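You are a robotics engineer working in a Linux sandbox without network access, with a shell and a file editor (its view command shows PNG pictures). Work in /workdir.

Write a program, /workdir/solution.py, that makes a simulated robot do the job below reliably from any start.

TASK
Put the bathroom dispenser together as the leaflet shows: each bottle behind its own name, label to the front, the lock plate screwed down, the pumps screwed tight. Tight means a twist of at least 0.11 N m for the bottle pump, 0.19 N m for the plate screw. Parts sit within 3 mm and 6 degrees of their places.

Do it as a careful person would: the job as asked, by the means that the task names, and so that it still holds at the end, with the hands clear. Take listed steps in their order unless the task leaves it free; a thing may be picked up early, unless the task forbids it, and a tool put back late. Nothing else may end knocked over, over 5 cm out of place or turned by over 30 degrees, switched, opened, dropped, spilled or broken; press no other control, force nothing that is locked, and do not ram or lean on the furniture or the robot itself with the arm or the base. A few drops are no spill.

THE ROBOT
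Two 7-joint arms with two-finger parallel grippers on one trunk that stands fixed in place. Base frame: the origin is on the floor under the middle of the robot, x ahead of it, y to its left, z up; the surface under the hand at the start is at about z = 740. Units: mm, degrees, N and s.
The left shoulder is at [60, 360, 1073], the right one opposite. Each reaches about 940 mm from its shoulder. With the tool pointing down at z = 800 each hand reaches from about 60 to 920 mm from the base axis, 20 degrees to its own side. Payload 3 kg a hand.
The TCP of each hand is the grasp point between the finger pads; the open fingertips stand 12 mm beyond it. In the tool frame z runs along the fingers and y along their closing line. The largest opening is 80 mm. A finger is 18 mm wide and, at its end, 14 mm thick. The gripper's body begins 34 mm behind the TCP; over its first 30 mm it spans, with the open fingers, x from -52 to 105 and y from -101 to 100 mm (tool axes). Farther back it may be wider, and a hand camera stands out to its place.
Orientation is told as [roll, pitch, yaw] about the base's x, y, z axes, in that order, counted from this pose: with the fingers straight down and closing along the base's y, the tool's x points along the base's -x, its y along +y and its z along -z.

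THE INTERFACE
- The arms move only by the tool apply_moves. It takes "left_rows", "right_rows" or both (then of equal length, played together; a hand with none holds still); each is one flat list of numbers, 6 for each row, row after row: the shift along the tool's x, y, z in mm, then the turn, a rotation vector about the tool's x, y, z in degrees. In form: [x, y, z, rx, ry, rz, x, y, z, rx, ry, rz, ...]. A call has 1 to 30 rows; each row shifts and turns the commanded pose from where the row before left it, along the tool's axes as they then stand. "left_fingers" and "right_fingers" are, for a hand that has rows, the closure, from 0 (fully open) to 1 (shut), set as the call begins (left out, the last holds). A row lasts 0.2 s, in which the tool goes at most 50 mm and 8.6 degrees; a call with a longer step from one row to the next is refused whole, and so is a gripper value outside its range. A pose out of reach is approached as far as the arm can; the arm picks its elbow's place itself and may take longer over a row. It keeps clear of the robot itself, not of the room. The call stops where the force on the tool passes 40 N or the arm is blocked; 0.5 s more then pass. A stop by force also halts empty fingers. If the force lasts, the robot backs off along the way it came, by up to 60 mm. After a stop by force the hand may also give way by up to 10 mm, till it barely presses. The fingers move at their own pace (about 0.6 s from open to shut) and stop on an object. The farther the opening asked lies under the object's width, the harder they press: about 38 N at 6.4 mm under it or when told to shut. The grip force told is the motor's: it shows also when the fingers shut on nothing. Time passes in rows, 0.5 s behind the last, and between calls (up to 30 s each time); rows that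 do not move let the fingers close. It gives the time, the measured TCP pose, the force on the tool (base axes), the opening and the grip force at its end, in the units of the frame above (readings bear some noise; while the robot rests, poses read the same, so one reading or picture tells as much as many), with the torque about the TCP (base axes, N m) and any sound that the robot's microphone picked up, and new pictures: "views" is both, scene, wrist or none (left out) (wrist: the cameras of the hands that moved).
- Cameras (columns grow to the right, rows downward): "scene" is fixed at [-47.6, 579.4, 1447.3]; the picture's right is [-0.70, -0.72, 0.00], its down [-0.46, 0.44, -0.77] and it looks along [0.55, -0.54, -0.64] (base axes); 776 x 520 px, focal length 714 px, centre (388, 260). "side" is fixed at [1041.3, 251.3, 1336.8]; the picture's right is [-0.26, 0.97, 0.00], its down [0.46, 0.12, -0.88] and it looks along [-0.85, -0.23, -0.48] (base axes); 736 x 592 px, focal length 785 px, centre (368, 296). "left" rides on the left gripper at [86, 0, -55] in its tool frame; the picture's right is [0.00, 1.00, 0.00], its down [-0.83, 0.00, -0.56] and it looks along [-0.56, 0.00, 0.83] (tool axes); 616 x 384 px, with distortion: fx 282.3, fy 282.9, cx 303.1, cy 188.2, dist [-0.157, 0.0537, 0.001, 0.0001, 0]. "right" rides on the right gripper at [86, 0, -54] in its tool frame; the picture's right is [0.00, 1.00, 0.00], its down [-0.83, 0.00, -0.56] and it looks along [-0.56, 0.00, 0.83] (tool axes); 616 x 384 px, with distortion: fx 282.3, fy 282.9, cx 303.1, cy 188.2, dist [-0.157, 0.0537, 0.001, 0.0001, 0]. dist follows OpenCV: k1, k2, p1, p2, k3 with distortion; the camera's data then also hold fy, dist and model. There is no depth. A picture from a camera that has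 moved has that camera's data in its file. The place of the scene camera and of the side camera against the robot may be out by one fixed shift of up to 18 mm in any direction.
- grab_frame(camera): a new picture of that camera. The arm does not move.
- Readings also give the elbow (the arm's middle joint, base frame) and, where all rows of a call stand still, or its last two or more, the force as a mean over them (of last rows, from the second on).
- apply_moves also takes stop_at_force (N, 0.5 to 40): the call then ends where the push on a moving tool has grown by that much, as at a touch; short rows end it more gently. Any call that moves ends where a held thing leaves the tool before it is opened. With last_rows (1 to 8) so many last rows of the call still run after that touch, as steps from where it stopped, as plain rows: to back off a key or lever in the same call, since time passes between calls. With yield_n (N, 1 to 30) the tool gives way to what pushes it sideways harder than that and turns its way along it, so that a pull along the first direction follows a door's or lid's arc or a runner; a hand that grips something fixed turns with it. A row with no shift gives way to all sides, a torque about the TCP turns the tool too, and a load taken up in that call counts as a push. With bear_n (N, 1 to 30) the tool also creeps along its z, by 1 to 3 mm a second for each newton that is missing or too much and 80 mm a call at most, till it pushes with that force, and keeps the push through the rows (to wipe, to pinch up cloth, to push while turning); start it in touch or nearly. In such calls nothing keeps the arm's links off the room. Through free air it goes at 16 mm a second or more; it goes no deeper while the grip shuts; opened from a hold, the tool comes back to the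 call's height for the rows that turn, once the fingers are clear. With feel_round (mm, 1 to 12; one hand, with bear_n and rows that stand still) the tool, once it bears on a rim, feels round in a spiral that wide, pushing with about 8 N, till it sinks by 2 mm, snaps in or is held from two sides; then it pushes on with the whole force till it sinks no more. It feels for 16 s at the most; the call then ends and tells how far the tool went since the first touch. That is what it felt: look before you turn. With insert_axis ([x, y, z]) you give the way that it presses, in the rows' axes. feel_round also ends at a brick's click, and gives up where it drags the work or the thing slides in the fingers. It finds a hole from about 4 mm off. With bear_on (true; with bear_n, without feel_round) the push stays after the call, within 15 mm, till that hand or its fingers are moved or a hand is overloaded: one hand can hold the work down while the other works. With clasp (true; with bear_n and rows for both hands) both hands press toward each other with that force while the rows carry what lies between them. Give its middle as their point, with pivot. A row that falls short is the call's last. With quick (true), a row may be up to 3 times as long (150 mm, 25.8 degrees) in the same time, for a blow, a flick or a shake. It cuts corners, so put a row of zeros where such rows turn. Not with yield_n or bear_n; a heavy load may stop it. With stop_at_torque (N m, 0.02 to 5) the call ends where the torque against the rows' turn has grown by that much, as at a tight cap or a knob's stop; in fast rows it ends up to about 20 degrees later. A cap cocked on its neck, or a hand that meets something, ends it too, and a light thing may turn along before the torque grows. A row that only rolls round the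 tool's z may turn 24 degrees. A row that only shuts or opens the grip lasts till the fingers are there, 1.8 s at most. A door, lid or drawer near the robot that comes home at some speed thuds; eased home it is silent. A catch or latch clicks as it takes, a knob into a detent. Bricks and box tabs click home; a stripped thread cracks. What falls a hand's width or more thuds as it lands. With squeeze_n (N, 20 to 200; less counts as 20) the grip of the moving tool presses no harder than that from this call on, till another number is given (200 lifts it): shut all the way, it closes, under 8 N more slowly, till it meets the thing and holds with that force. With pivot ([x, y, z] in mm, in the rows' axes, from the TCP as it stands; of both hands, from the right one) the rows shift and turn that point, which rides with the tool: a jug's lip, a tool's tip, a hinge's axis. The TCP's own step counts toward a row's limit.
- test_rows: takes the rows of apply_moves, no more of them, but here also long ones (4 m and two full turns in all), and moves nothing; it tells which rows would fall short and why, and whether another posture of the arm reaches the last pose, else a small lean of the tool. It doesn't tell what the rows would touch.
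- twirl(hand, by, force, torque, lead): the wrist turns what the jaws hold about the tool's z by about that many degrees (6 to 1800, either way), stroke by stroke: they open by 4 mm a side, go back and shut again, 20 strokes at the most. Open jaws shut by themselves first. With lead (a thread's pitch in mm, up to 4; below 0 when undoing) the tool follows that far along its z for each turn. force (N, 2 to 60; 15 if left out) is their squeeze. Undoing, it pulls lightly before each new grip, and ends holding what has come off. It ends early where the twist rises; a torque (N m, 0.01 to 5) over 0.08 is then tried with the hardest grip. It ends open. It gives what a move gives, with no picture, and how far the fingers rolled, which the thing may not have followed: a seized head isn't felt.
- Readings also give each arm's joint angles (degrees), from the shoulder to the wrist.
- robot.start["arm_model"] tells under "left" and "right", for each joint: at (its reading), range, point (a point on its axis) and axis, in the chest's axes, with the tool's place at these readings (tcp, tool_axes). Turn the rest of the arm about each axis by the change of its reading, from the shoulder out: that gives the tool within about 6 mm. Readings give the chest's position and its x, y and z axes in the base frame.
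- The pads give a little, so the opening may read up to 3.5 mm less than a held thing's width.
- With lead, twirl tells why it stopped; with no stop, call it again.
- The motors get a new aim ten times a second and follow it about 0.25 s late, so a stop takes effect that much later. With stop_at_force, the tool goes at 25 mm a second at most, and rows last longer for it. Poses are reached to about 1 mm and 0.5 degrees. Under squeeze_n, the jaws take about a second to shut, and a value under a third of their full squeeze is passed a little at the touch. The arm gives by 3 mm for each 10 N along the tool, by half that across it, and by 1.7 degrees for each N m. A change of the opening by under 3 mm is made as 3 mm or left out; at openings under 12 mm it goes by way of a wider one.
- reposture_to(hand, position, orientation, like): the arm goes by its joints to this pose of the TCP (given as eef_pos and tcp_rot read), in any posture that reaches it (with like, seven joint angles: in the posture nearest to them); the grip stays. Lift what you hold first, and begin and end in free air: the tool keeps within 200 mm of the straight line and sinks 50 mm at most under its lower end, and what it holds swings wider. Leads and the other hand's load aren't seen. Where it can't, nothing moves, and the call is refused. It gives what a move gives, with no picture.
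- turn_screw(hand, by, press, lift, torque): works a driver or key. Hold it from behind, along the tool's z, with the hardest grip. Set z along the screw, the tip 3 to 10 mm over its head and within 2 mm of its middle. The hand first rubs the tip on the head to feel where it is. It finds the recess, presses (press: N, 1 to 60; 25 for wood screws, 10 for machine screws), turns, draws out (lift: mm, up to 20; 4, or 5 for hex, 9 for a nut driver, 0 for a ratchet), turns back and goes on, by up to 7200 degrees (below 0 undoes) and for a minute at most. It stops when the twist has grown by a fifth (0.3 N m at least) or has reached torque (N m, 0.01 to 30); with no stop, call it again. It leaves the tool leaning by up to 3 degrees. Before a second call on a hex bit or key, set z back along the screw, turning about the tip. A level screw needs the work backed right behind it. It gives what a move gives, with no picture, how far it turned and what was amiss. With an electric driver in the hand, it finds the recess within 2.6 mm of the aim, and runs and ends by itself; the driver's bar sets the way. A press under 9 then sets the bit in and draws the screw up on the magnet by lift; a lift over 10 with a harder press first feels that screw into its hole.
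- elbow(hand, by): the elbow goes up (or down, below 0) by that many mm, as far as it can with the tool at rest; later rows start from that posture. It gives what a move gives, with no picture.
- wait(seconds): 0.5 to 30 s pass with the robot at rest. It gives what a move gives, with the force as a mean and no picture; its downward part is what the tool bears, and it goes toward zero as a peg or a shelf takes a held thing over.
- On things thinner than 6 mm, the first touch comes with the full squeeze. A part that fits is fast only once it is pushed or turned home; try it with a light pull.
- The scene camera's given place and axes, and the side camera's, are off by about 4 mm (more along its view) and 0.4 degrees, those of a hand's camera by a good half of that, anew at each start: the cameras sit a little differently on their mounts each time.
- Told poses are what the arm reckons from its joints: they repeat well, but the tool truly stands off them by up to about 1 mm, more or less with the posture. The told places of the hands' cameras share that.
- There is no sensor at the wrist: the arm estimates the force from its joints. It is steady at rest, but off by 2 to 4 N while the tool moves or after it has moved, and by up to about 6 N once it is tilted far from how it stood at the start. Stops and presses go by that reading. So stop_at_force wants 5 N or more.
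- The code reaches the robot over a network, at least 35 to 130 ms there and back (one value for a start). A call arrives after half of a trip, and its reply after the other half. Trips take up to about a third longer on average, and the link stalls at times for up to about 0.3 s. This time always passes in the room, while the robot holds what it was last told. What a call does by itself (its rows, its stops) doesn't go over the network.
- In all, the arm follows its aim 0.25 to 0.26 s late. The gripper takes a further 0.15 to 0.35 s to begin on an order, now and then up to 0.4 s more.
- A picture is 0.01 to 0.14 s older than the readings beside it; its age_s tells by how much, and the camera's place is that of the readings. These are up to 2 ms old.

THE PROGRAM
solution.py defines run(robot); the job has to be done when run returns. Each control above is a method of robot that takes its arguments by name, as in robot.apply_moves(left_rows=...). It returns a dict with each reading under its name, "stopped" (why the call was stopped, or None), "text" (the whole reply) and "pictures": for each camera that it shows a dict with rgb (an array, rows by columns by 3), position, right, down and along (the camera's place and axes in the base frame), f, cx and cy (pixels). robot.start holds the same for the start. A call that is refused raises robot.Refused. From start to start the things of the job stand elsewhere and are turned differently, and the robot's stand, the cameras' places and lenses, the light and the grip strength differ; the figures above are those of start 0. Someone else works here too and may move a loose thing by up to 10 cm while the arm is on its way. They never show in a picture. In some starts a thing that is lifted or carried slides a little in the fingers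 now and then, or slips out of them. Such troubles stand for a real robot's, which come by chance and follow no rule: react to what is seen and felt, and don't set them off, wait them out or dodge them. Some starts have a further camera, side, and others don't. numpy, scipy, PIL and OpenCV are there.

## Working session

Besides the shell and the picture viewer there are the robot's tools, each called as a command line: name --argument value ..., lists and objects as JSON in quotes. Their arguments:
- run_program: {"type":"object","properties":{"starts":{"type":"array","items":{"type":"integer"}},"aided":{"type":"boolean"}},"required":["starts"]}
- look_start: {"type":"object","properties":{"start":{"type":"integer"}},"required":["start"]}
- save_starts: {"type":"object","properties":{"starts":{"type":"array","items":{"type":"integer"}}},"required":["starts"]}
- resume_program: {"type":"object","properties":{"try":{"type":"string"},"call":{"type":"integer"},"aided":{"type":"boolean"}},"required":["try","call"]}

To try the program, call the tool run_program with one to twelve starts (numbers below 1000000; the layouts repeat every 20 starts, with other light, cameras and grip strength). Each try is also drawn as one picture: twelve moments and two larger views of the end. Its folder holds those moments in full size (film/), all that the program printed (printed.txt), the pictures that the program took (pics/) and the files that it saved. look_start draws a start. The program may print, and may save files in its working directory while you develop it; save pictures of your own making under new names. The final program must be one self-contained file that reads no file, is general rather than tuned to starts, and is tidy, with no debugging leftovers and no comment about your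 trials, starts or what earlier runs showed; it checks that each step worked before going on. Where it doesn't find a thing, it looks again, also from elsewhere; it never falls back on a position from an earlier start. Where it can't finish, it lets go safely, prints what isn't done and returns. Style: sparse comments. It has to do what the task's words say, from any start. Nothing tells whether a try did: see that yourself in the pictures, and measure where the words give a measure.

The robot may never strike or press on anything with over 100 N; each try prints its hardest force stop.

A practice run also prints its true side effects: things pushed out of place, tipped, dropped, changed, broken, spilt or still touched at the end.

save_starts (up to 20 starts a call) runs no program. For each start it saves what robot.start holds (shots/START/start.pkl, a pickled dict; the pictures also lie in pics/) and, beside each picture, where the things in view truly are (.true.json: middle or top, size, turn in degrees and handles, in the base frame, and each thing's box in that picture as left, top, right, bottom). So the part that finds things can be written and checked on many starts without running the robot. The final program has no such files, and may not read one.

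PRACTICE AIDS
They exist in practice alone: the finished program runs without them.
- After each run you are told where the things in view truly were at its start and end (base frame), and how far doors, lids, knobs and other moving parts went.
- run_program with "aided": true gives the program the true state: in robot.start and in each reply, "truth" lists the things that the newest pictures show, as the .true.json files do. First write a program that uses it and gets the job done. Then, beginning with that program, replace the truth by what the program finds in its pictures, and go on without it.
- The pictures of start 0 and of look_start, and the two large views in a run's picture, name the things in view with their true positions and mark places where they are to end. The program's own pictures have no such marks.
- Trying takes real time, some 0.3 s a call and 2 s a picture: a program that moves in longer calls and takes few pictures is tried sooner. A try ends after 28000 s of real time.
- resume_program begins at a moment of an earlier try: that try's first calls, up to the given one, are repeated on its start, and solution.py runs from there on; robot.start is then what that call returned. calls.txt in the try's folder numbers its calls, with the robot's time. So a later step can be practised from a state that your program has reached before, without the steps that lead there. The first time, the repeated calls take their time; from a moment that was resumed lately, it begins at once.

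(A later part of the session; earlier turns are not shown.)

```bash
cd /workdir && ls dev dev/src && wc -l dev/src/*.py && cat dev/src/a_head.py dev/src/b_arm.py
```

```text
dev:
base0.py
base1.py
e1.py
e10.py
e11.py
e12.py
e13.py
e14.py
e15.py
e2.py
e3.py
e4.py
e5.py
e6.py
e7.py
e8.py
e9.py
ed.py
k1.py
kin.py
lab.py
mk.sh
mont.py
show.py
src
src_old
t1.py
t2.py
t3.py
t4.py
t5.py
t6.py
t7.py
tune.py
vt.py

dev/src:
a_head.py
b_arm.py
c_shapes.py
d_vision.py
dbg.py
e_hands.py
f_finder.py
g_job.py
   93 dev/src/a_head.py
  202 dev/src/b_arm.py
  269 dev/src/c_shapes.py
  282 dev/src/d_vision.py
   77 dev/src/dbg.py
  279 dev/src/e_hands.py
  190 dev/src/f_finder.py
  297 dev/src/g_job.py
 1689 total
"""Assembles the bathroom dispenser with two arms, guided by the hand cameras.

Lengths are in mm, angles in degrees. A pose is a pair (position, rotation matrix).
"""
import itertools
from collections import namedtuple
from functools import cached_property, lru_cache

import cv2
import numpy as np
from scipy.spatial import ConvexHull
from scipy.spatial.transform import Rotation

X, Y, Z = np.eye(3)
DOWN = np.diag([-1.0, 1.0, -1.0])
STILL = [0.0] * 6


class Trouble(Exception):
    """A step did not go as planned."""


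def vec(*values):
    return np.array(values, float)


def norm(v):
    return float(np.linalg.norm(v))


def unit(v):
    return v / np.linalg.norm(v, axis=-1, keepdims=True)


def wrap(angle, period=360.0):
    return (angle + period / 2) % period - period / 2


def spin(rotvec):
    return Rotation.from_rotvec(rotvec, degrees=True).as_matrix()


def rotvec_of(R):
    return Rotation.from_matrix(R).as_rotvec(degrees=True)


def heading(v):
    return float(np.degrees(np.arctan2(v[1], v[0])))


def at_height(p, z):
    return vec(p[0], p[1], z)


def swing_between(a, b):
    """Rotation vector of the least turn that takes direction a to b."""
    axis = np.cross(a, b)
    return axis / max(norm(axis), 1e-9) * np.degrees(np.arctan2(norm(axis), a @ b))


def pointing(yaw, pitch=0.0):
    """Tool pointing down at this yaw, then tipped about its own closing line."""
    return spin(Z * yaw) @ spin(Y * pitch) @ DOWN


def swing_twist(R):
    swing = swing_between(-Z, R[:, 2])
    return swing, heading((spin(-swing) @ R @ DOWN)[:, 0])


def upright(p, yaw=0.0):
    return vec(*p), spin(Z * yaw)


def compose(a, b):
    return a[0] + a[1] @ b[0], a[1] @ b[1]


def inverse(a):
    return -a[1].T @ a[0], a[1].T


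def carry(pose, points):
    return pose[0] + np.asarray(points) @ pose[1].T


def lattice(xs, ys, zs):
    return np.array(list(itertools.product(*map(np.atleast_1d, (xs, ys, zs)))), float)


def ring(centre, radius, n=24):
    angle = np.arange(n) * 2 * np.pi / n
    return vec(*centre) + radius * np.column_stack([np.cos(angle), np.sin(angle), np.zeros(n)])


# ---------------------------------------------------------------- motion

class Chain:
    """Kinematics of one arm, for many poses at once."""

    def __init__(self, model, chest):
        self.at = np.radians(model["at"])
        self.low, self.high = np.radians(model["range"]).T
        self.point = np.array(model["point"]) + chest
        self.axis = unit(np.array(model["axis"]))
        self.tcp = np.array(model["tcp"]) + chest
        self.tool = Rotation.from_matrix(np.array(model["tool_axes"]).T).as_matrix()

    def forward(self, q):
        R, t = np.tile(np.eye(3), (len(q), 1, 1)), np.zeros((len(q), 3))
        points, axes = [], []
        for j in range(7):
            points.append(R @ self.point[j] + t)
            axes.append(R @ self.axis[j])
            R = R @ Rotation.from_rotvec((q[:, j] - self.at[j])[:, None] * self.axis[j]).as_matrix()
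            t = points[-1] - R @ self.point[j]
        return R @ self.tcp + t, R @ self.tool, np.stack(points, 1), np.stack(axes, 1)

    def solve(self, p, R, seed, steps=30):
        """Joint angles near the seed, their least distance from a limit (-1 if none), the elbows."""
        q = np.radians(seed)
        for _ in range(steps):
            tip, tool, points, axes = self.forward(q)
            error = np.hstack([(p - tip) / 300, Rotation.from_matrix(R @ tool.transpose(0, 2, 1)).as_rotvec()])
            J = np.concatenate([np.cross(axes, tip[:, None] - points) / 300, axes], 2)
            step = (J @ np.linalg.solve(J.transpose(0, 2, 1) @ J + 1e-3 * np.eye(6), error[..., None]))[..., 0]
            step *= np.minimum(1, 0.5 / (np.abs(step).max(1, keepdims=True) + 1e-9))
            q = np.clip(q + step, self.low, self.high)
        room = np.degrees(np.minimum(q - self.low, self.high - q).min(1))
        return np.degrees(q), np.where(np.linalg.norm(error, axis=1) < 0.004, room, -1), points[:, 3]


class Arm:
    WRIST_MID = -45.0

    def __init__(self, link, name):
        self.link, self.name = link, name
        self.side = 1 if name == "left" else -1
        self.chain = Chain(link.now["arm_model"][name], vec(*link.now["chest position"]))
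        self.shoulder = self.chain.point[0]
        self.aim = self.pose
        self.aim_known = True

    def read(self, key):
        return self.link.now[f"{self.name}_{key}"]

    @property
    def pose(self):
        R = Rotation.from_euler("xyz", self.read("tcp_rot"), degrees=True).as_matrix() @ DOWN
        return vec(*self.read("eef_pos")), R

    @property
    def width(self):
        return self.read("width")

    def point(self, local):
        p, R = self.pose
        return p + R @ local

    def bearing(self, p, R):
        return heading(p - 207 * R[:, 2] - self.shoulder)

    def wrist_angle(self, p, R, near=WRIST_MID):
        """Rough angle of the last joint at this pose, with the elbow up."""
        return near + wrap(self.side * (swing_twist(R)[1] - self.bearing(p, R)) - near)

    def yaw_for(self, p, wrist):
        return heading(p - self.shoulder) + self.side * wrist

    def seed(self, p, R):
        return [-self.side * self.bearing(p, R), 5, 0, 115, 0, 60, self.wrist_angle(p, R)]

    def room(self, poses):
        """How far the joints stay from their limits at each pose; -1 if out of reach."""
        p, R = (np.array(v) for v in zip(*poses))
        return self.chain.solve(p, R, np.array([self.seed(*pose) for pose in poses]))[1]

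    def path(self, start, goal, wrist, step, turn):
        """Poses along a straight line, turning the way that the wrist has room for."""
        (p0, R0), (p1, R1) = start, goal
        (s0, t0), (s1, t1) = swing_twist(R0), swing_twist(R1)
        twist = wrap(t1 - t0)
        if abs(twist) > 25:
            change = self.wrist_angle(p1, R1) - self.wrist_angle(p0, R0, wrist)
            change = self.side * change + wrap(self.bearing(p1, R1) - self.bearing(p0, R0))
            twist = change + wrap(twist - change)
        n = max(1, int(np.ceil(max(norm(p1 - p0) / step, norm([twist, *(s1 - s0)]) / turn))))
        while True:
            poses = [(p0 + f * (p1 - p0), spin(s0 + f * (s1 - s0)) @ pointing(t0 + f * twist)) for f in np.arange(n + 1) / n]
            if max(norm(rotvec_of(a[1].T @ b[1])) for a, b in zip(poses, poses[1:])) <= turn + 0.01:
                return poses, wrist + self.side * twist
            n += 1

    def rows(self, goals, step=45.0, turn=8.4):
        rows, pose, wrist = [], self.aim, self.read("joint angles")[6]
        for goal in goals:
            poses, wrist = self.path(pose, goal, wrist, step, turn)
            if rows:
                rows.append(STILL)
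            rows += [[*(a[1].T @ (b[0] - a[0])), *rotvec_of(a[1].T @ b[1])] for a, b in zip(poses, poses[1:])]
            pose = goal
        return rows

    def play(self, rows, opening=None, **options):
        """Runs rows and keeps track of the commanded pose. Returns why they were stopped, or None."""
        if opening is not None:
            options[f"{self.name}_fingers"] = float(np.clip(1 - opening / 80, 0, 1))
        pivot = vec(*options.get("pivot", (0, 0, 0)))
        if "pivot" in options:
            options["pivot"] = pivot.tolist()
        for i in range(0, len(rows), 30):
            batch = rows[i:i + 30]
            reply = self.link.call("apply_moves", **{f"{self.name}_rows": [float(v) for r in batch for v in r]}, **options)
            p, R = self.aim
            for row in batch:
                turned = R @ spin(row[3:])
                p, R = p + R @ (vec(*row[:3]) + pivot) - turned @ pivot, turned
            self.aim = p, R
            short = "out of reach" in reply["text"]
            if reply["stopped"] or short or "bear_n" in options:
                self.aim, self.aim_known = self.pose, False
            if reply["stopped"] or short:
                return reply["stopped"] or "out of reach"
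        return None

    def go(self, *goals, step=45.0, turn=8.4, rest=0, **options):
        """Moves through free air."""
        why = self.play(self.rows(goals, step, turn) + [STILL] * rest, **options)
        if why:
            raise Trouble(f"the {self.name} arm was stopped: {why}")
        (p, R), (true_p, true_R) = self.aim, self.pose
        share = 0.3 if self.aim_known else 1.0
        self.aim = p + share * (true_p - p), R @ spin(share * rotvec_of(R.T @ true_R))
        self.aim_known = True

    def shift(self, by, **options):
        self.go((self.aim[0] + by, self.aim[1]), **options)

    def rise(self, z, **options):
        if z > self.aim[0][2] + 1:
            self.go((at_height(self.aim[0], z), self.aim[1]), **options)

    def travel(self, p, R, over, **options):
        """Up to the height `over`, across, and down to the pose."""
        here, turned = self.aim
        goals = [(at_height(here, over), turned)] if here[2] < over - 3 else []
        if p[2] < over - 3:
            goals.append((at_height(p, over), R))
        self.go(*goals, (p, R), **options)

    def correct(self, target, R, local=(0, 0, 0), **options):
        """One step that brings the tool's point `local` to the target, judged by the measured pose."""
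        p, true_R = self.pose
        move = true_R.T @ (target - p) - local
        turn = rotvec_of(true_R.T @ R)
        n = int(np.ceil(max(norm(move) / options.pop("step", 10.0), norm(turn) / 2, 1)))
        return self.play([[*(move / n), *(turn / n * (norm(turn) > 0.35))]] * n, pivot=local, **options)

    def settle(self, target, R, local=(0, 0, 0), tolerance=0.4, tries=3):
        for _ in range(tries):
            error = target - self.point(vec(*local))
            if norm(error[:2]) < tolerance and abs(error[2]) < 2 * tolerance:
                break
            why = self.correct(target, R, local)
            if why:
                raise Trouble(f"the {self.name} arm was stopped: {why}")

    def grip(self, opening, squeeze=None):
        self.play([STILL], opening, **({"squeeze_n": squeeze} if squeeze else {}))
        return self.width

    def roll(self, angle, step=23.0, **options):
        n = int(np.ceil(abs(angle) / step))
        return self.play([[0, 0, 0, 0, 0, angle / n]] * n, **options)

    def unwind(self, p, R):
        """Goes to a pose in free air with the elbow up."""
        q, room, _ = self.chain.solve(p[None], R[None], np.array([self.seed(p, R)]))
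        angles = Rotation.from_matrix(R @ DOWN).as_euler("xyz", degrees=True)
        self.link.call("reposture_to", hand=self.name, position=p.tolist(), orientation=angles.tolist(), like=q[0].tolist())
        self.aim, self.aim_known = self.pose, False


class Link:
    """The robot's controls, and the latest readings."""

    def __init__(self, robot):
        self.robot, self.now = robot, robot.start

    def call(self, control, **arguments):
        try:
            self.now = getattr(self.robot, control)(**arguments)
        except self.robot.Refused as refusal:
            raise Trouble(f"{control} was refused: {refusal}")
        return self.now
```

```bash
cd /workdir && cat dev/src/c_shapes.py
```

```text
# ---------------------------------------------------------------- shapes

class Solid:
    """A convex piece of a thing. Its tone tells whether it is lighter (1) or darker (-1) than what is round it."""

    def __init__(self, corners, colour=None, tone=0, outlined=True):
        self.corners, self.colour, self.tone, self.outlined = np.array(corners, float), colour, tone, outlined
        planes = np.unique(ConvexHull(self.corners).equations.round(4), axis=0)
        self.normals, self.offsets = planes[:, :3], planes[:, 3]

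    def distance(self, points):
        return (points @ self.normals.T + self.offsets).max(-1)

    def crossed(self, origin, points, far=1.0, grow=0.0):
        """Whether the rays from the origin to the points (times `far`) pass through it."""
        height = self.normals @ origin + self.offsets - grow
        slope = (points - origin) @ self.normals.T
        t = -height / np.where(np.abs(slope) < 1e-9, 1e-9, slope)
        enter, leave = np.where(slope < -1e-9, t, -np.inf).max(1), np.where(slope > -1e-9, t, np.inf).min(1)
        return np.maximum(enter, 0) < np.minimum(leave, far)

    def surface(self, spacing):
        low, high = self.corners.min(0), self.corners.max(0)
        points = lattice(*[np.linspace(a, b, int((b - a) / spacing) + 2) for a, b in zip(low, high)])
        points = points[np.abs(self.distance(points)) < 0.6 * spacing]
        heights = points @ self.normals.T + self.offsets
        points = points - heights.max(1)[:, None] * self.normals[heights.argmax(1)]
        return np.vstack([self.corners, points[self.distance(points) < 0.5]])


def block(xs, ys, zs, *look, **options):
    return Solid(lattice(xs, ys, zs), *look, **options)


def rod(profile, *look, at=(0, 0), **options):
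    """A solid of revolution along z from (z, radius) pairs."""
    return Solid(np.vstack([ring((*at, z), r) for z, r in profile]), *look, **options)


# How a thing can rest: its tilt, the height of its origin, the yaws that look different.
Stance = namedtuple("Stance", "tilt height yaws")
# The tool's pose in the thing's frame, the opening on the way there, the width then held.
Grasp = namedtuple("Grasp", "pose opening width cost", defaults=[0.0])
# A grasp across a lying thing: where along its axis, and how high over the board.
Side = namedtuple("Side", "station height opening width")


class Model:
    """Solids, rims (closed lines with the tone inside them) and spots (colour, weight, points)."""

    def __init__(self, solids, rims=(), spots=(), stances=(), grasps=(), sides=(), squeeze=40, spacing=6.0):
        self.solids, self.rims, self.spots, self.stances = solids, rims, spots, stances
        self.grasps, self.sides, self.squeeze, self.spacing = grasps, sides, squeeze, spacing
        self.corners = np.vstack([solid.corners for solid in solids])

    @cached_property
    def cloud(self):
        return np.vstack([solid.surface(self.spacing) for solid in self.solids])


class Thing:
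    """A model at a pose. The pose is kept in the frame of the hand or thing that carries it, if any."""

    def __init__(self, model, pose, name="", found=True):
        self.model, self.local, self.name, self.found = model, pose, name, found
        self.carrier, self.match = None, 0.0

    @property
    def pose(self):
        return compose(self.carrier.pose, self.local) if self.carrier else self.local

    @pose.setter
    def pose(self, pose):
        self.local = compose(inverse(self.carrier.pose), pose) if self.carrier else pose

    def pass_to(self, carrier):
        pose, self.carrier = self.pose, carrier
        self.pose = pose

    @property
    def held(self):
        return isinstance(self.carrier, Arm)

    def rides_on(self, other):
        return isinstance(self.carrier, Thing) and (self.carrier is other or self.carrier.rides_on(other))

    @property
    def p(self):
        return self.pose[0]

    @property
    def R(self):
        return self.pose[1]

    @property
    def yaw(self):
        return heading(self.R[:, 0])

    @property
    def lies(self):
        return abs(self.R[2, 2]) < 0.7

    @property
    def middle(self):
        return carry(self.pose, (self.model.corners.min(0) + self.model.corners.max(0)) / 2)

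    @property
    def corners(self):
        return carry(self.pose, self.model.corners)

    @property
    def marks(self):
        """A few points all over it."""
        cloud = self.model.cloud
        return carry(self.pose, cloud[np.linspace(0, len(cloud) - 1, 40).astype(int)])

    def at(self, *local):
        return carry(self.pose, vec(*local))

    def seat(self, *local):
        return self.at(*local), self.R

    def contains(self, points, depth):
        local = carry(inverse(self.pose), points)
        return any(solid.distance(local).min() < -depth for solid in self.model.solids)

    def hides(self, origin, points, grow=0.0):
        back = inverse(self.pose)
        origin, points = carry(back, origin), carry(back, points)
        return np.any([solid.crossed(origin, points, grow=grow) for solid in self.model.solids], axis=0)


def rectangle(half_x, half_y, z):
    return vec((1, 1, 0), (-1, 1, 0), (-1, -1, 0), (1, -1, 0)) * (half_x, half_y, 0) + Z * z


def border(half_x, half_y, z, n=(5, 12)):
    return np.vstack([lattice(np.linspace(-half_x, half_x, n[0]), (-half_y, half_y), z),
                      lattice((-half_x, half_x), np.linspace(-half_y, half_y, n[1]), z)])


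def from_above(points, yaws, opening, width):
    """Grasps in the order of their points and yaws, the earlier ones preferred."""
    return [Grasp((vec(*p), pointing(yaw)), opening, width, i + 0.3 * (j // 2))
            for i, p in enumerate(points) for j, yaw in enumerate(yaws)]


PALM = Solid(np.vstack([lattice((-19, 19), (-102, 102), (-110, -39)), lattice((-18, 18), (-97, 97), -34),
                        ring((0, 0, -97), 32, 8)]))
HAND_BODY = [block((-53, -19), (-16, 16), (-81, -45)), block((75, 108), (-13, 13), (-83, -47)),
             Solid(np.vstack([lattice(20, (-8, 8), (-102, -86)), lattice(80, (-8, 8), (-78, -62))])),
             rod([(-300, 62), (-150, 62), (-108, 46)]), block((-25, 25), (-88, 0), (-155, -108))]


@lru_cache(None)
def gripper(opening, whole=True):
    solids, inner = [], opening / 2
    for side in (1, -1):
        solids.append(block((-9.5, 9.5), (side * inner, side * (inner + 14.5)), (-8, 12)))
        solids.append(Solid(np.vstack([lattice((-10, 10), (side * inner, side * (inner + 15)), -4),
                                       lattice((-11, 11), (side * (inner + 6), side * (inner + 29)), -34)])))
    return Model(solids + [PALM] + HAND_BODY * whole, spacing=10.0)


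LEVEL = np.eye(3)
TABLE_HEIGHT, BOARD_THICKNESS = 740.0, 10.0
STANDS = ((-70, -205), (-30, -295), (60, -225))
STAND_HEIGHT = 110.0
SCREW_HOLES = ((-100, 85), (-100, 145))
BLOCK_HEIGHT = 16.0
REST_HEIGHT = 12.0
POCKETS = (70.0, 0.0, -70.0)
POCKET_FLOOR, POCKET_RIM = 12.0, 38.0
POSTS = (122.0, -122.0)
POST_HEIGHT = 122.0
PLATE_THICKNESS = 5.0
BOTTLE_HEIGHT = 134.0

FIXTURES = Model(
    [rod([(0, 12), (STAND_HEIGHT, 12)], "grey", at=at) for at in STANDS]
    + [block((-112, -88), (73, 157), (0, BLOCK_HEIGHT), "wood")]
    + [block((-45, 5), (y - 5, y + 5), (0, REST_HEIGHT), "wood", outlined=False) for y in (-90, 90)], spacing=4.0)

BOARD = Model(
    FIXTURES.solids + [block((-140, 140), (-340, 340), (-BOARD_THICKNESS, 0), "board")],
    spots=[("wood", 1.0, border(132, 332, 0)), ("wood", -1.0, border(152, 352, 0))],
    stances=[Stance(LEVEL, 0, range(-32, 33, 4))])

LEAFLET = Model([Solid(np.vstack([lattice((152, 162), (-300, 300), -10), lattice((280, 290), (-300, 300), 260)]))],
                spacing=14.0)

HOLDER = Model(
    [block((-42, 42), (-136.3, 136.3), (4, 10.5), "dark", -1)]
    + [block((-30, 30), (y - 30, y + 30), (10.5, POCKET_RIM), "dark", -1, outlined=False) for y in POCKETS]
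    + [rod([(10.5, 8), (POST_HEIGHT, 8)], "grey", at=(0, y), outlined=False) for y in POSTS],
    rims=[(ring((0, y, POST_HEIGHT), 8.2), 1) for y in POSTS],
    spots=[("dark", 1.0, border(36, 130, 11)), ("dark", -1.0, border(50, 144, 4))],
    stances=[Stance(LEVEL, 0, range(-90, 90, 3))])
NAME_TAG = lattice(-30, np.arange(-22, 23, 2), (16, 19, 22, 25))

PLATE = Model(
    [block((-22, 22), (-134, 134), (0, PLATE_THICKNESS), "light", outlined=False)],
    rims=[(rectangle(22, 134, PLATE_THICKNESS), 1)]
    + [(ring((0, y, PLATE_THICKNESS), 13), -1) for y in POCKETS]
    + [(ring((0, y, PLATE_THICKNESS), 2.75, 12), -1) for y in POSTS],
    spots=[("light", 1.0, border(18, 130, 6)), ("light", -0.6, border(28, 140, 6)),
           ("light", -0.4, np.vstack([ring((0, y, 6), 7, 4) for y in POCKETS]))],
    stances=[Stance(LEVEL, height, range(-90, 90, 3)) for height in (REST_HEIGHT, 0)],
    grasps=from_above([(0, y, z) for z in (10, 12.7) for y in (0, 20, -20)], (90, -90), 60, 44))


def bottle_model(colour):
    walls = [lattice((-a, a), (-b, b), (2.5, 107)) for a, b in ((24.8, 23), (23, 24.8))]
    body = np.vstack(walls + [rectangle(23, 23, z) for z in (0, 109)])
    return Model(
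        [Solid(body, colour), rod([(109, 12.3), (BOTTLE_HEIGHT, 12.3)], colour)],
        rims=[(ring((0, 0, BOTTLE_HEIGHT), 8.9), -1)],
        spots=[(colour, 0.6, border(20, 20, 102, (3, 3))), (colour, 0.4, border(20, 20, 24, (3, 3))),
               (colour, -0.4, border(32, 32, 102, (4, 4))), (colour, -0.4, border(32, 32, 24, (4, 4)))],
        stances=[Stance(LEVEL, 0, range(0, 90, 6)), Stance(spin(Y * 90), 25, range(0, 360, 6))],
        grasps=from_above([(0, 0, 104)], (90, -90, 0, 180), 66, 50), sides=[Side(z, 25, 66, 50) for z in (55, 40, 25)])


BOTTLES = {name: bottle_model(colour)
           for name, colour in (("shampoo", "orange"), ("shower gel", "green"), ("lotion", "light"))}
SIDES = (0, 90, 180, 270)
LABEL = lattice(-25, np.arange(-17, 18), np.arange(43, 86)).reshape(35, 43, 3)

# A pump's origin is where its collar is gripped, and its nozzle points along -x.
PUMP_STANDING, PUMP_LOOSE, PUMP_TIGHT = 3.0, 9.5, 3.0
PUMP_TUBE = 108.0
PUMP_PITCH, PUMP_TURNS = 3.0, 2
NOZZLE = lattice((-19, -22, -25, -28), 0, 24.5)
PUMP = Model(
    [rod([(17, 10.5), (29, 10.5)], "dark", -1), rod([(3, 5), (17, 5)], "grey", outlined=False),
     rod([(-16, 16.5), (3, 16.5)], "dark", -1), rod([(-36, 7.25), (-16, 7.25)], "light", 1),
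     rod([(-PUMP_TUBE, 2.75), (-36, 2.75)], "light", 1), block((-29.5, 0), (-3.5, 3.5), (21, 28), "dark", -1)],
    spots=[("dark", 0.4, lattice((-12, 0, 12), 0, (-12, -2))), ("dark", 0.3, lattice((-6, 6), 0, (20, 26))),
           ("dark", 0.2, NOZZLE), ("grey", 0.6, lattice(0, 0, np.arange(-104, -20, 8))),
           ("grey", -0.4, lattice((-9, 9), 0, np.arange(-104, -40, 16))), ("dark", -0.5, lattice((-24, 24), 0, (-12, -2)))],
    stances=[Stance(spin(Y * 90) @ spin(Z * roll), 16.5, range(0, 360, 3)) for roll in (115, -115)],
    grasps=from_above([(0, 0, 0)], (0, 180, 20, 200, -20, 160), 50, 33),
    sides=[Side(-32, 15, 28, 14.5), Side(-55, 14, 20, 5.5), Side(-75, 14, 20, 5.5)], squeeze=30, spacing=4.0)

# A screw's origin is the top of its head.
SCREW_LENGTH, SCREW_HEAD, SCREW_LOOSE = 16.0, 4.0, 9.0
SCREW = Model(
    [rod([(-SCREW_HEAD, 4.5), (-1, 4.5), (0, 3.7)], "grey"), rod([(-SCREW_LENGTH, 2.5), (-SCREW_HEAD, 2.5)], "grey")],
    spots=[("grey", 0.5, lattice(0, (-3, 0, 3), -2)), ("grey", 0.5, lattice(0, 0, (-6, -10, -14))),
           ("grey", -0.5, lattice(0, (-6, 6), (-10, -14))),
           ("grey", -0.5, vec((0, 0, 4), (0, 8, -2), (0, -8, -2), (0, 0, -20)))],
    stances=[Stance(spin(Y * 78), 5.2, range(0, 360, 12))],
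    grasps=from_above([(0, 0, 8.7)], [yaw + half for yaw in range(0, 180, 30) for half in (0, 180)], 20, 9),
    sides=[Side(3.5, 12.6, 20, 9)], squeeze=30, spacing=2.0)

# The driver's origin is the end of its handle.
DRIVER_TIP = vec(0, 0, 204)
DRIVER = Model(
    [rod([(0, 9), (4, 14.5), (11, 16.7), (22, 16.5)], "yellow"), rod([(22, 16.5), (48, 16.5), (78, 13)], "dark", -1),
     rod([(78, 13), (96, 13.5), (102, 10.5), (105.5, 7.5)], "yellow"), rod([(105.5, 2.7), (190, 2.7)], "grey"),
     rod([(190, 2.7), (199, 2.7), (DRIVER_TIP[2], 1)], "dark", -1)],
    spots=[("yellow", 0.4, lattice(0, (-8, 0, 8), (8, 16))), ("yellow", 0.4, lattice(0, (-6, 0, 6), (86, 98))),
           ("dark", 0.4, lattice(0, (-8, 8), (32, 50, 68))), ("grey", 0.3, lattice(0, 0, np.arange(115, 200, 12))),
           ("dark", -0.3, lattice(0, (-24, 24), (32, 50, 68)))],
    stances=[Stance(spin(Y * 92.8), 16.8, range(0, 360, 3))],
    grasps=[Grasp((Z * 29, spin(Z * roll)), 56, 31) for roll in (0, 90, 180, 270)],
    sides=[Side(z, 14.5, 50, 27) for z in (92, 76)], squeeze=60, spacing=4.0)
```

```bash
cd /workdir && cat dev/src/e_hands.py
```

```text
# ---------------------------------------------------------------- hands in the scene

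ACROSS = 270.0


class Scene:
    """The things on the board, as last seen."""

    def __init__(self):
        self.floor = TABLE_HEIGHT + BOARD_THICKNESS
        self.board = Thing(BOARD, upright((470, 0, self.floor)), "board", False)
        self.things = []
        self.fixtures = self.add(FIXTURES, "stands", self.board)
        self.leaflet = self.add(LEAFLET, "leaflet", self.board)

    def add(self, model, name, carrier=None):
        thing = Thing(model, upright((0, 0, 0)), name, False)
        thing.carrier = carrier
        self.things.append(thing)
        return thing

    def resting(self, *but):
        return [thing for thing in self.things if thing.found and not thing.held and thing not in but]

    @property
    def ceiling(self):
        tops = [thing.corners[:, 2].max() for thing in self.resting(self.leaflet)]
        return max([self.floor + POCKET_FLOOR + BOTTLE_HEIGHT, *tops]) + 22

    def obstacles(self, *but):
        return Obstacles(self.resting(*but), self.floor)

    def grasps(self, thing):
        if not thing.lies:
            return thing.model.grasps
        back, yaw = inverse(thing.pose), heading(thing.R[:, 2])
        return [Grasp(compose(back, (at_height(thing.at(0, 0, side.station), self.floor + side.height), pointing(yaw + half))),
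                      side.opening, side.width, i) for i, side in enumerate(thing.model.sides) for half in (0, 180)]

    def refit(self, thing, views):
        """Fits a thing in the ways that it can have moved where it is."""
        if thing.held:
            play = IN_HAND if views[0].lens is thing.carrier.lens else IN_OTHER_HAND
            return fit(thing, views, self.resting(), play, thing.carrier.pose[1])
        if thing.lies:
            return fit(thing, views, self.resting(), LYING, spin(Z * heading(thing.R[:, 2])))
        return fit(thing, views, self.resting())

    def shows(self, thing, views):
        """Whether the views show a thing about where it should be. If so, its pose is refined."""
        before = thing.pose
        if self.refit(thing, views) < GOOD_MATCH:
            thing.pose = before
        return thing.match >= GOOD_MATCH


class Obstacles:
    FAR = 30.0

    def __init__(self, things, floor):
        self.cloud = np.vstack([np.zeros((0, 3))] + [carry(thing.pose, thing.model.cloud) for thing in things])
        self.floor = floor

    def clearance(self, model, pose):
        """The gap round a model at a pose. The bare board counts as 5 mm lower, since its height is well known."""
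        local = carry(inverse(pose), self.cloud)
        gap = min(self.FAR, carry(pose, model.corners)[:, 2].min() - self.floor + 5)
        for solid in model.solids:
            near = np.all((local > solid.corners.min(0) - gap) & (local < solid.corners.max(0) + gap), axis=1)
            gap = solid.distance(local[near]).min(initial=gap)
            if gap < 0:
                break
        return gap


class Hand(Arm):
    """An arm with its camera and its load, which keeps clear of the scene."""

    def __init__(self, link, name, scene):
        super().__init__(link, name)
        self.scene, self.other = scene, None
        self.lens = Lens(link.now["pictures"][name], self.pose)
        self.load, self.grasp = None, None

    @property
    def body(self):
        return Thing(gripper(round(self.width)), self.pose)

    def parts(self, tool):
        """The hand and its load with the tool at a pose."""
        load = [Thing(self.load.model, compose(tool, self.load.local))] if self.load else []
        return [Thing(gripper(round(self.width)), tool), *load]

    def above(self, pose, extra=0.0):
        """The pose, raised till hand and load are over everything on the board."""
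        lowest = min(part.corners[:, 2].min() for part in self.parts(pose))
        return pose[0] + Z * max(0, self.scene.ceiling + extra - lowest), pose[1]

    def reach(self, pose, opening=None):
        """Up, across and down to a pose. The way across rises where it nears the leaflet."""
        leaflet = Obstacles([self.scene.leaflet] * self.scene.leaflet.found, self.scene.floor)
        for extra in range(0, 161, 20):
            start, goal = self.above(self.aim, extra), self.above(pose, extra)
            way = self.path(start, goal, self.read("joint angles")[6], 40, 20)[0]
            parts = [part for tool in way for part in self.parts(tool)]
            if all(part.corners[:, 2].min() > self.scene.ceiling - 8 and leaflet.clearance(part.model, part.pose) > 8
                   for part in parts):
                break
        goals = [start] * (norm(start[0] - self.aim[0]) > 2) + [goal] + [pose] * (norm(goal[0] - pose[0]) > 0.1)
        if opening is not None and abs(opening - self.width) > 3:
            self.go(*goals[:1])
            self.go(*goals[1:] or goals, opening=opening)
        else:
            self.go(*goals)
        self.feel_load()

    def park(self):
        """Makes room for the other hand. A load stays over the board."""
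        if self.load:
            spot = self.scene.board.at(-30, self.side * 250, 0)
            pose = self.above((spot, self.aim[1]))
        else:
            pose = vec(400, self.side * 540, 1090), pointing(0)
        if norm(pose[0] - self.aim[0]) > 15:
            self.reach(pose, None if self.load else 80)

    def ease(self, poses, grasps, obstacles):
        """What it costs to come down to each pose, open for its grasp; infinite where that can't be done."""
        tops = [(at_height(p, max(p[2] + 30, self.scene.ceiling + 110)), R) for p, R in poses]
        rooms = self.room(poses + tops).reshape(2, -1).min(0)
        costs = []
        for (p, R), grasp, room in zip(poses, grasps, rooms):
            gap = Obstacles.FAR if room > 3 and self.side * p[1] > -ACROSS else 0
            for height in (0, 15, 35, 70):
                if gap > 2:
                    gap = min(gap, obstacles.clearance(gripper(grasp.opening), (p + Z * height, R)))
            far = ramp(-self.side * p[1], 0, ACROSS)
            costs.append(far + 1.5 * ramp(-room, -18, -3) + 3 * ramp(-gap, -8, -2) if gap > 2 else np.inf)
        return np.array(costs)

    # looking

    def in_the_way(self, tool):
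        moving = {self.other.body: self.other.pose}
        if self.other.load:
            moving[self.other.load] = self.other.load.pose
        if self.load:
            moving[self.load] = compose(tool, self.load.local)
        return moving

    def view(self):
        self.play([STILL], views="wrist")
        return View(self.link.now["pictures"][self.name], self.lens, self.pose, self.width, self.in_the_way(self.pose))

    def viewpoint(self, at, distance, yaw, pitch=0.0, aside=0.0):
        R = pointing(yaw, pitch)
        ray = R @ spin(Y * -25) @ spin(X * aside) @ Z
        p = at - ray * distance - R @ self.lens.mount[0]
        return p + ray * (self.above((p, R))[0][2] - p[2]) / ray[2], R

    def look_at(self, points, subject=None, unlike=(), facing=None, distances=(200, 290)):
        """A view of the points, from the nearest place that shows most of them from a new side."""
        centre, others = points.mean(0), self.scene.resting()
        leans = [(0, 0), (0, 30), (0, -30)] if self.load else [(0, 0), (18, 0), (-14, 0)]
        poses = [self.viewpoint(centre, distance, yaw, *lean)
                 for distance in distances for yaw in range(0, 360, 30) for lean in leans]
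        leaflet = Obstacles([self.scene.leaflet] * self.scene.leaflet.found, self.scene.floor)
        here, wrist = self.aim[0], self.read("joint angles")[6]
        options = []
        for pose, room in zip(poses, self.room(poses)):
            if room > 8 and self.side * pose[0][1] > -ACROSS:
                sight = Sight(self.lens, pose, self.width, self.in_the_way(pose))
                side = unit(sight.eye[0] - centre)
                cost = norm(pose[0] - here) / 3000 + abs(self.wrist_angle(*pose) - wrist) / 2000
                cost += norm(sight.eye[0] - centre) / 1000 + ramp(-room, -28, -8) / 4
                cost += max([ramp(side @ unit(view.eye[0] - centre), 0.7, 1) / 2 for view in unlike], default=0)
                cost += 0 if facing is None else ramp(-side @ facing, -0.55, -0.2)
                options.append((cost, sight))
        best, chosen = np.inf, None
        for cost, sight in sorted(options, key=lambda option: option[0]):
            if cost < best and all(leaflet.clearance(part.model, part.pose) > 20 for part in self.parts(sight.hand.pose)):
                cost += 1 - sight.sees(points, others, subject).mean()
                if cost < best:
                    best, chosen = cost, sight.hand.pose
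        if chosen is None:
            raise Trouble(f"the {self.name} hand can't look there")
        self.reach(chosen)
        return self.view()

    def check(self, thing, view=None):
        """Refines a thing's pose from where the hand is, if it shows from there."""
        view = view or self.view()
        in_view = view.sees(thing.marks, self.scene.resting(), thing).mean() > 0.3
        if in_view and not self.scene.shows(thing, [view]):
            raise Trouble(f"the {thing.name} is not where it was")

    # handling

    def feel_load(self):
        if self.load and self.width < 0.5 * self.grasp.width:
            name = self.load.name
            self.lose()
            raise Trouble(f"the {name} slipped out of the fingers")

    def lose(self):
        self.load.pass_to(None)
        self.load.found, self.load = False, None

    def sink(self, p, R, force=10.0):
        """Moves gently to a pose. Returns whether it touched something on the way."""
        return bool(self.correct(p, R, step=5.0, stop_at_force=force))

    def close_on(self, thing, grasp):
        wanted = compose(thing.pose, grasp.pose)[0]
        off = self.pose[1].T @ (wanted - self.pose[0])
        width = self.grip(0, thing.model.squeeze)
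        if not grasp.width - 4.5 < width < grasp.width + 2:
            self.grip(grasp.opening)
            raise Trouble(f"the {thing.name} was not gripped well")
        p, R = inverse(grasp.pose)
        thing.carrier, thing.local = self, (p + off * (1, 0, 1), R)
        self.load, self.grasp = thing, grasp

    def pick(self, thing, grasp):
        self.reach(self.above(compose(thing.pose, grasp.pose)), grasp.opening)
        self.check(thing)
        p, R = compose(thing.pose, grasp.pose)
        drop = Z * (thing.corners[:, 2].max() + 24 - p[2])
        self.go((p + drop, R))
        self.check(thing)
        p, R = compose(thing.pose, grasp.pose)
        self.settle(p + drop, R)
        if self.sink(p, R) and self.pose[0][2] > p[2] + 1.5:
            raise Trouble(f"the fingers met something on their way to the {thing.name}")
        self.settle(p, R)
        self.close_on(thing, grasp)
        self.go((p + Z * 20, R), step=8.0)
        self.go(self.above(self.aim), step=30.0)
        self.feel_load()

    def holding_at(self, pose):
        """The tool's pose that puts the load at this pose."""
        return compose(pose, inverse(self.load.local))

    def hover(self, target, height, watch=None):
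        """Brings the load over its target, looking at the load and at what it is to go on."""
        self.reach(self.above(self.holding_at(target())))
        for _ in range(2):
            view = self.view()
            self.check(self.load, view)
            if watch:
                self.check(watch, view)
            p, R = self.holding_at(target())
            self.go((p + Z * height, R), step=30.0)
        self.settle(target()[0] + Z * height, R, self.load.local[0])

    def lower(self, pose, force=8.0):
        """Lowers the load till it rests. Returns how far it stays above the pose."""
        p, R = self.holding_at(pose)
        if not self.sink(p + Z * 4, R, force):
            self.correct(p - Z * 3, R, step=1.5, stop_at_force=force)
        self.feel_load()
        return self.load.p[2] - pose[0][2]

    def feel_in(self, pose):
        """Feels round for the opening where the load stands on a rim. Returns how far it stays above the pose."""
        down = self.aim[1].T @ -Z
        self.play([STILL] * 2, bear_n=6, feel_round=3, insert_axis=down.tolist())
        self.feel_load()
        return self.lower(pose)

    def release(self, onto=None):
        load, self.load = self.load, None
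        load.pass_to(onto)
        self.grip(self.grasp.opening)
        self.shift(Z * 20, step=8.0)
        self.go(self.above(self.aim))
```

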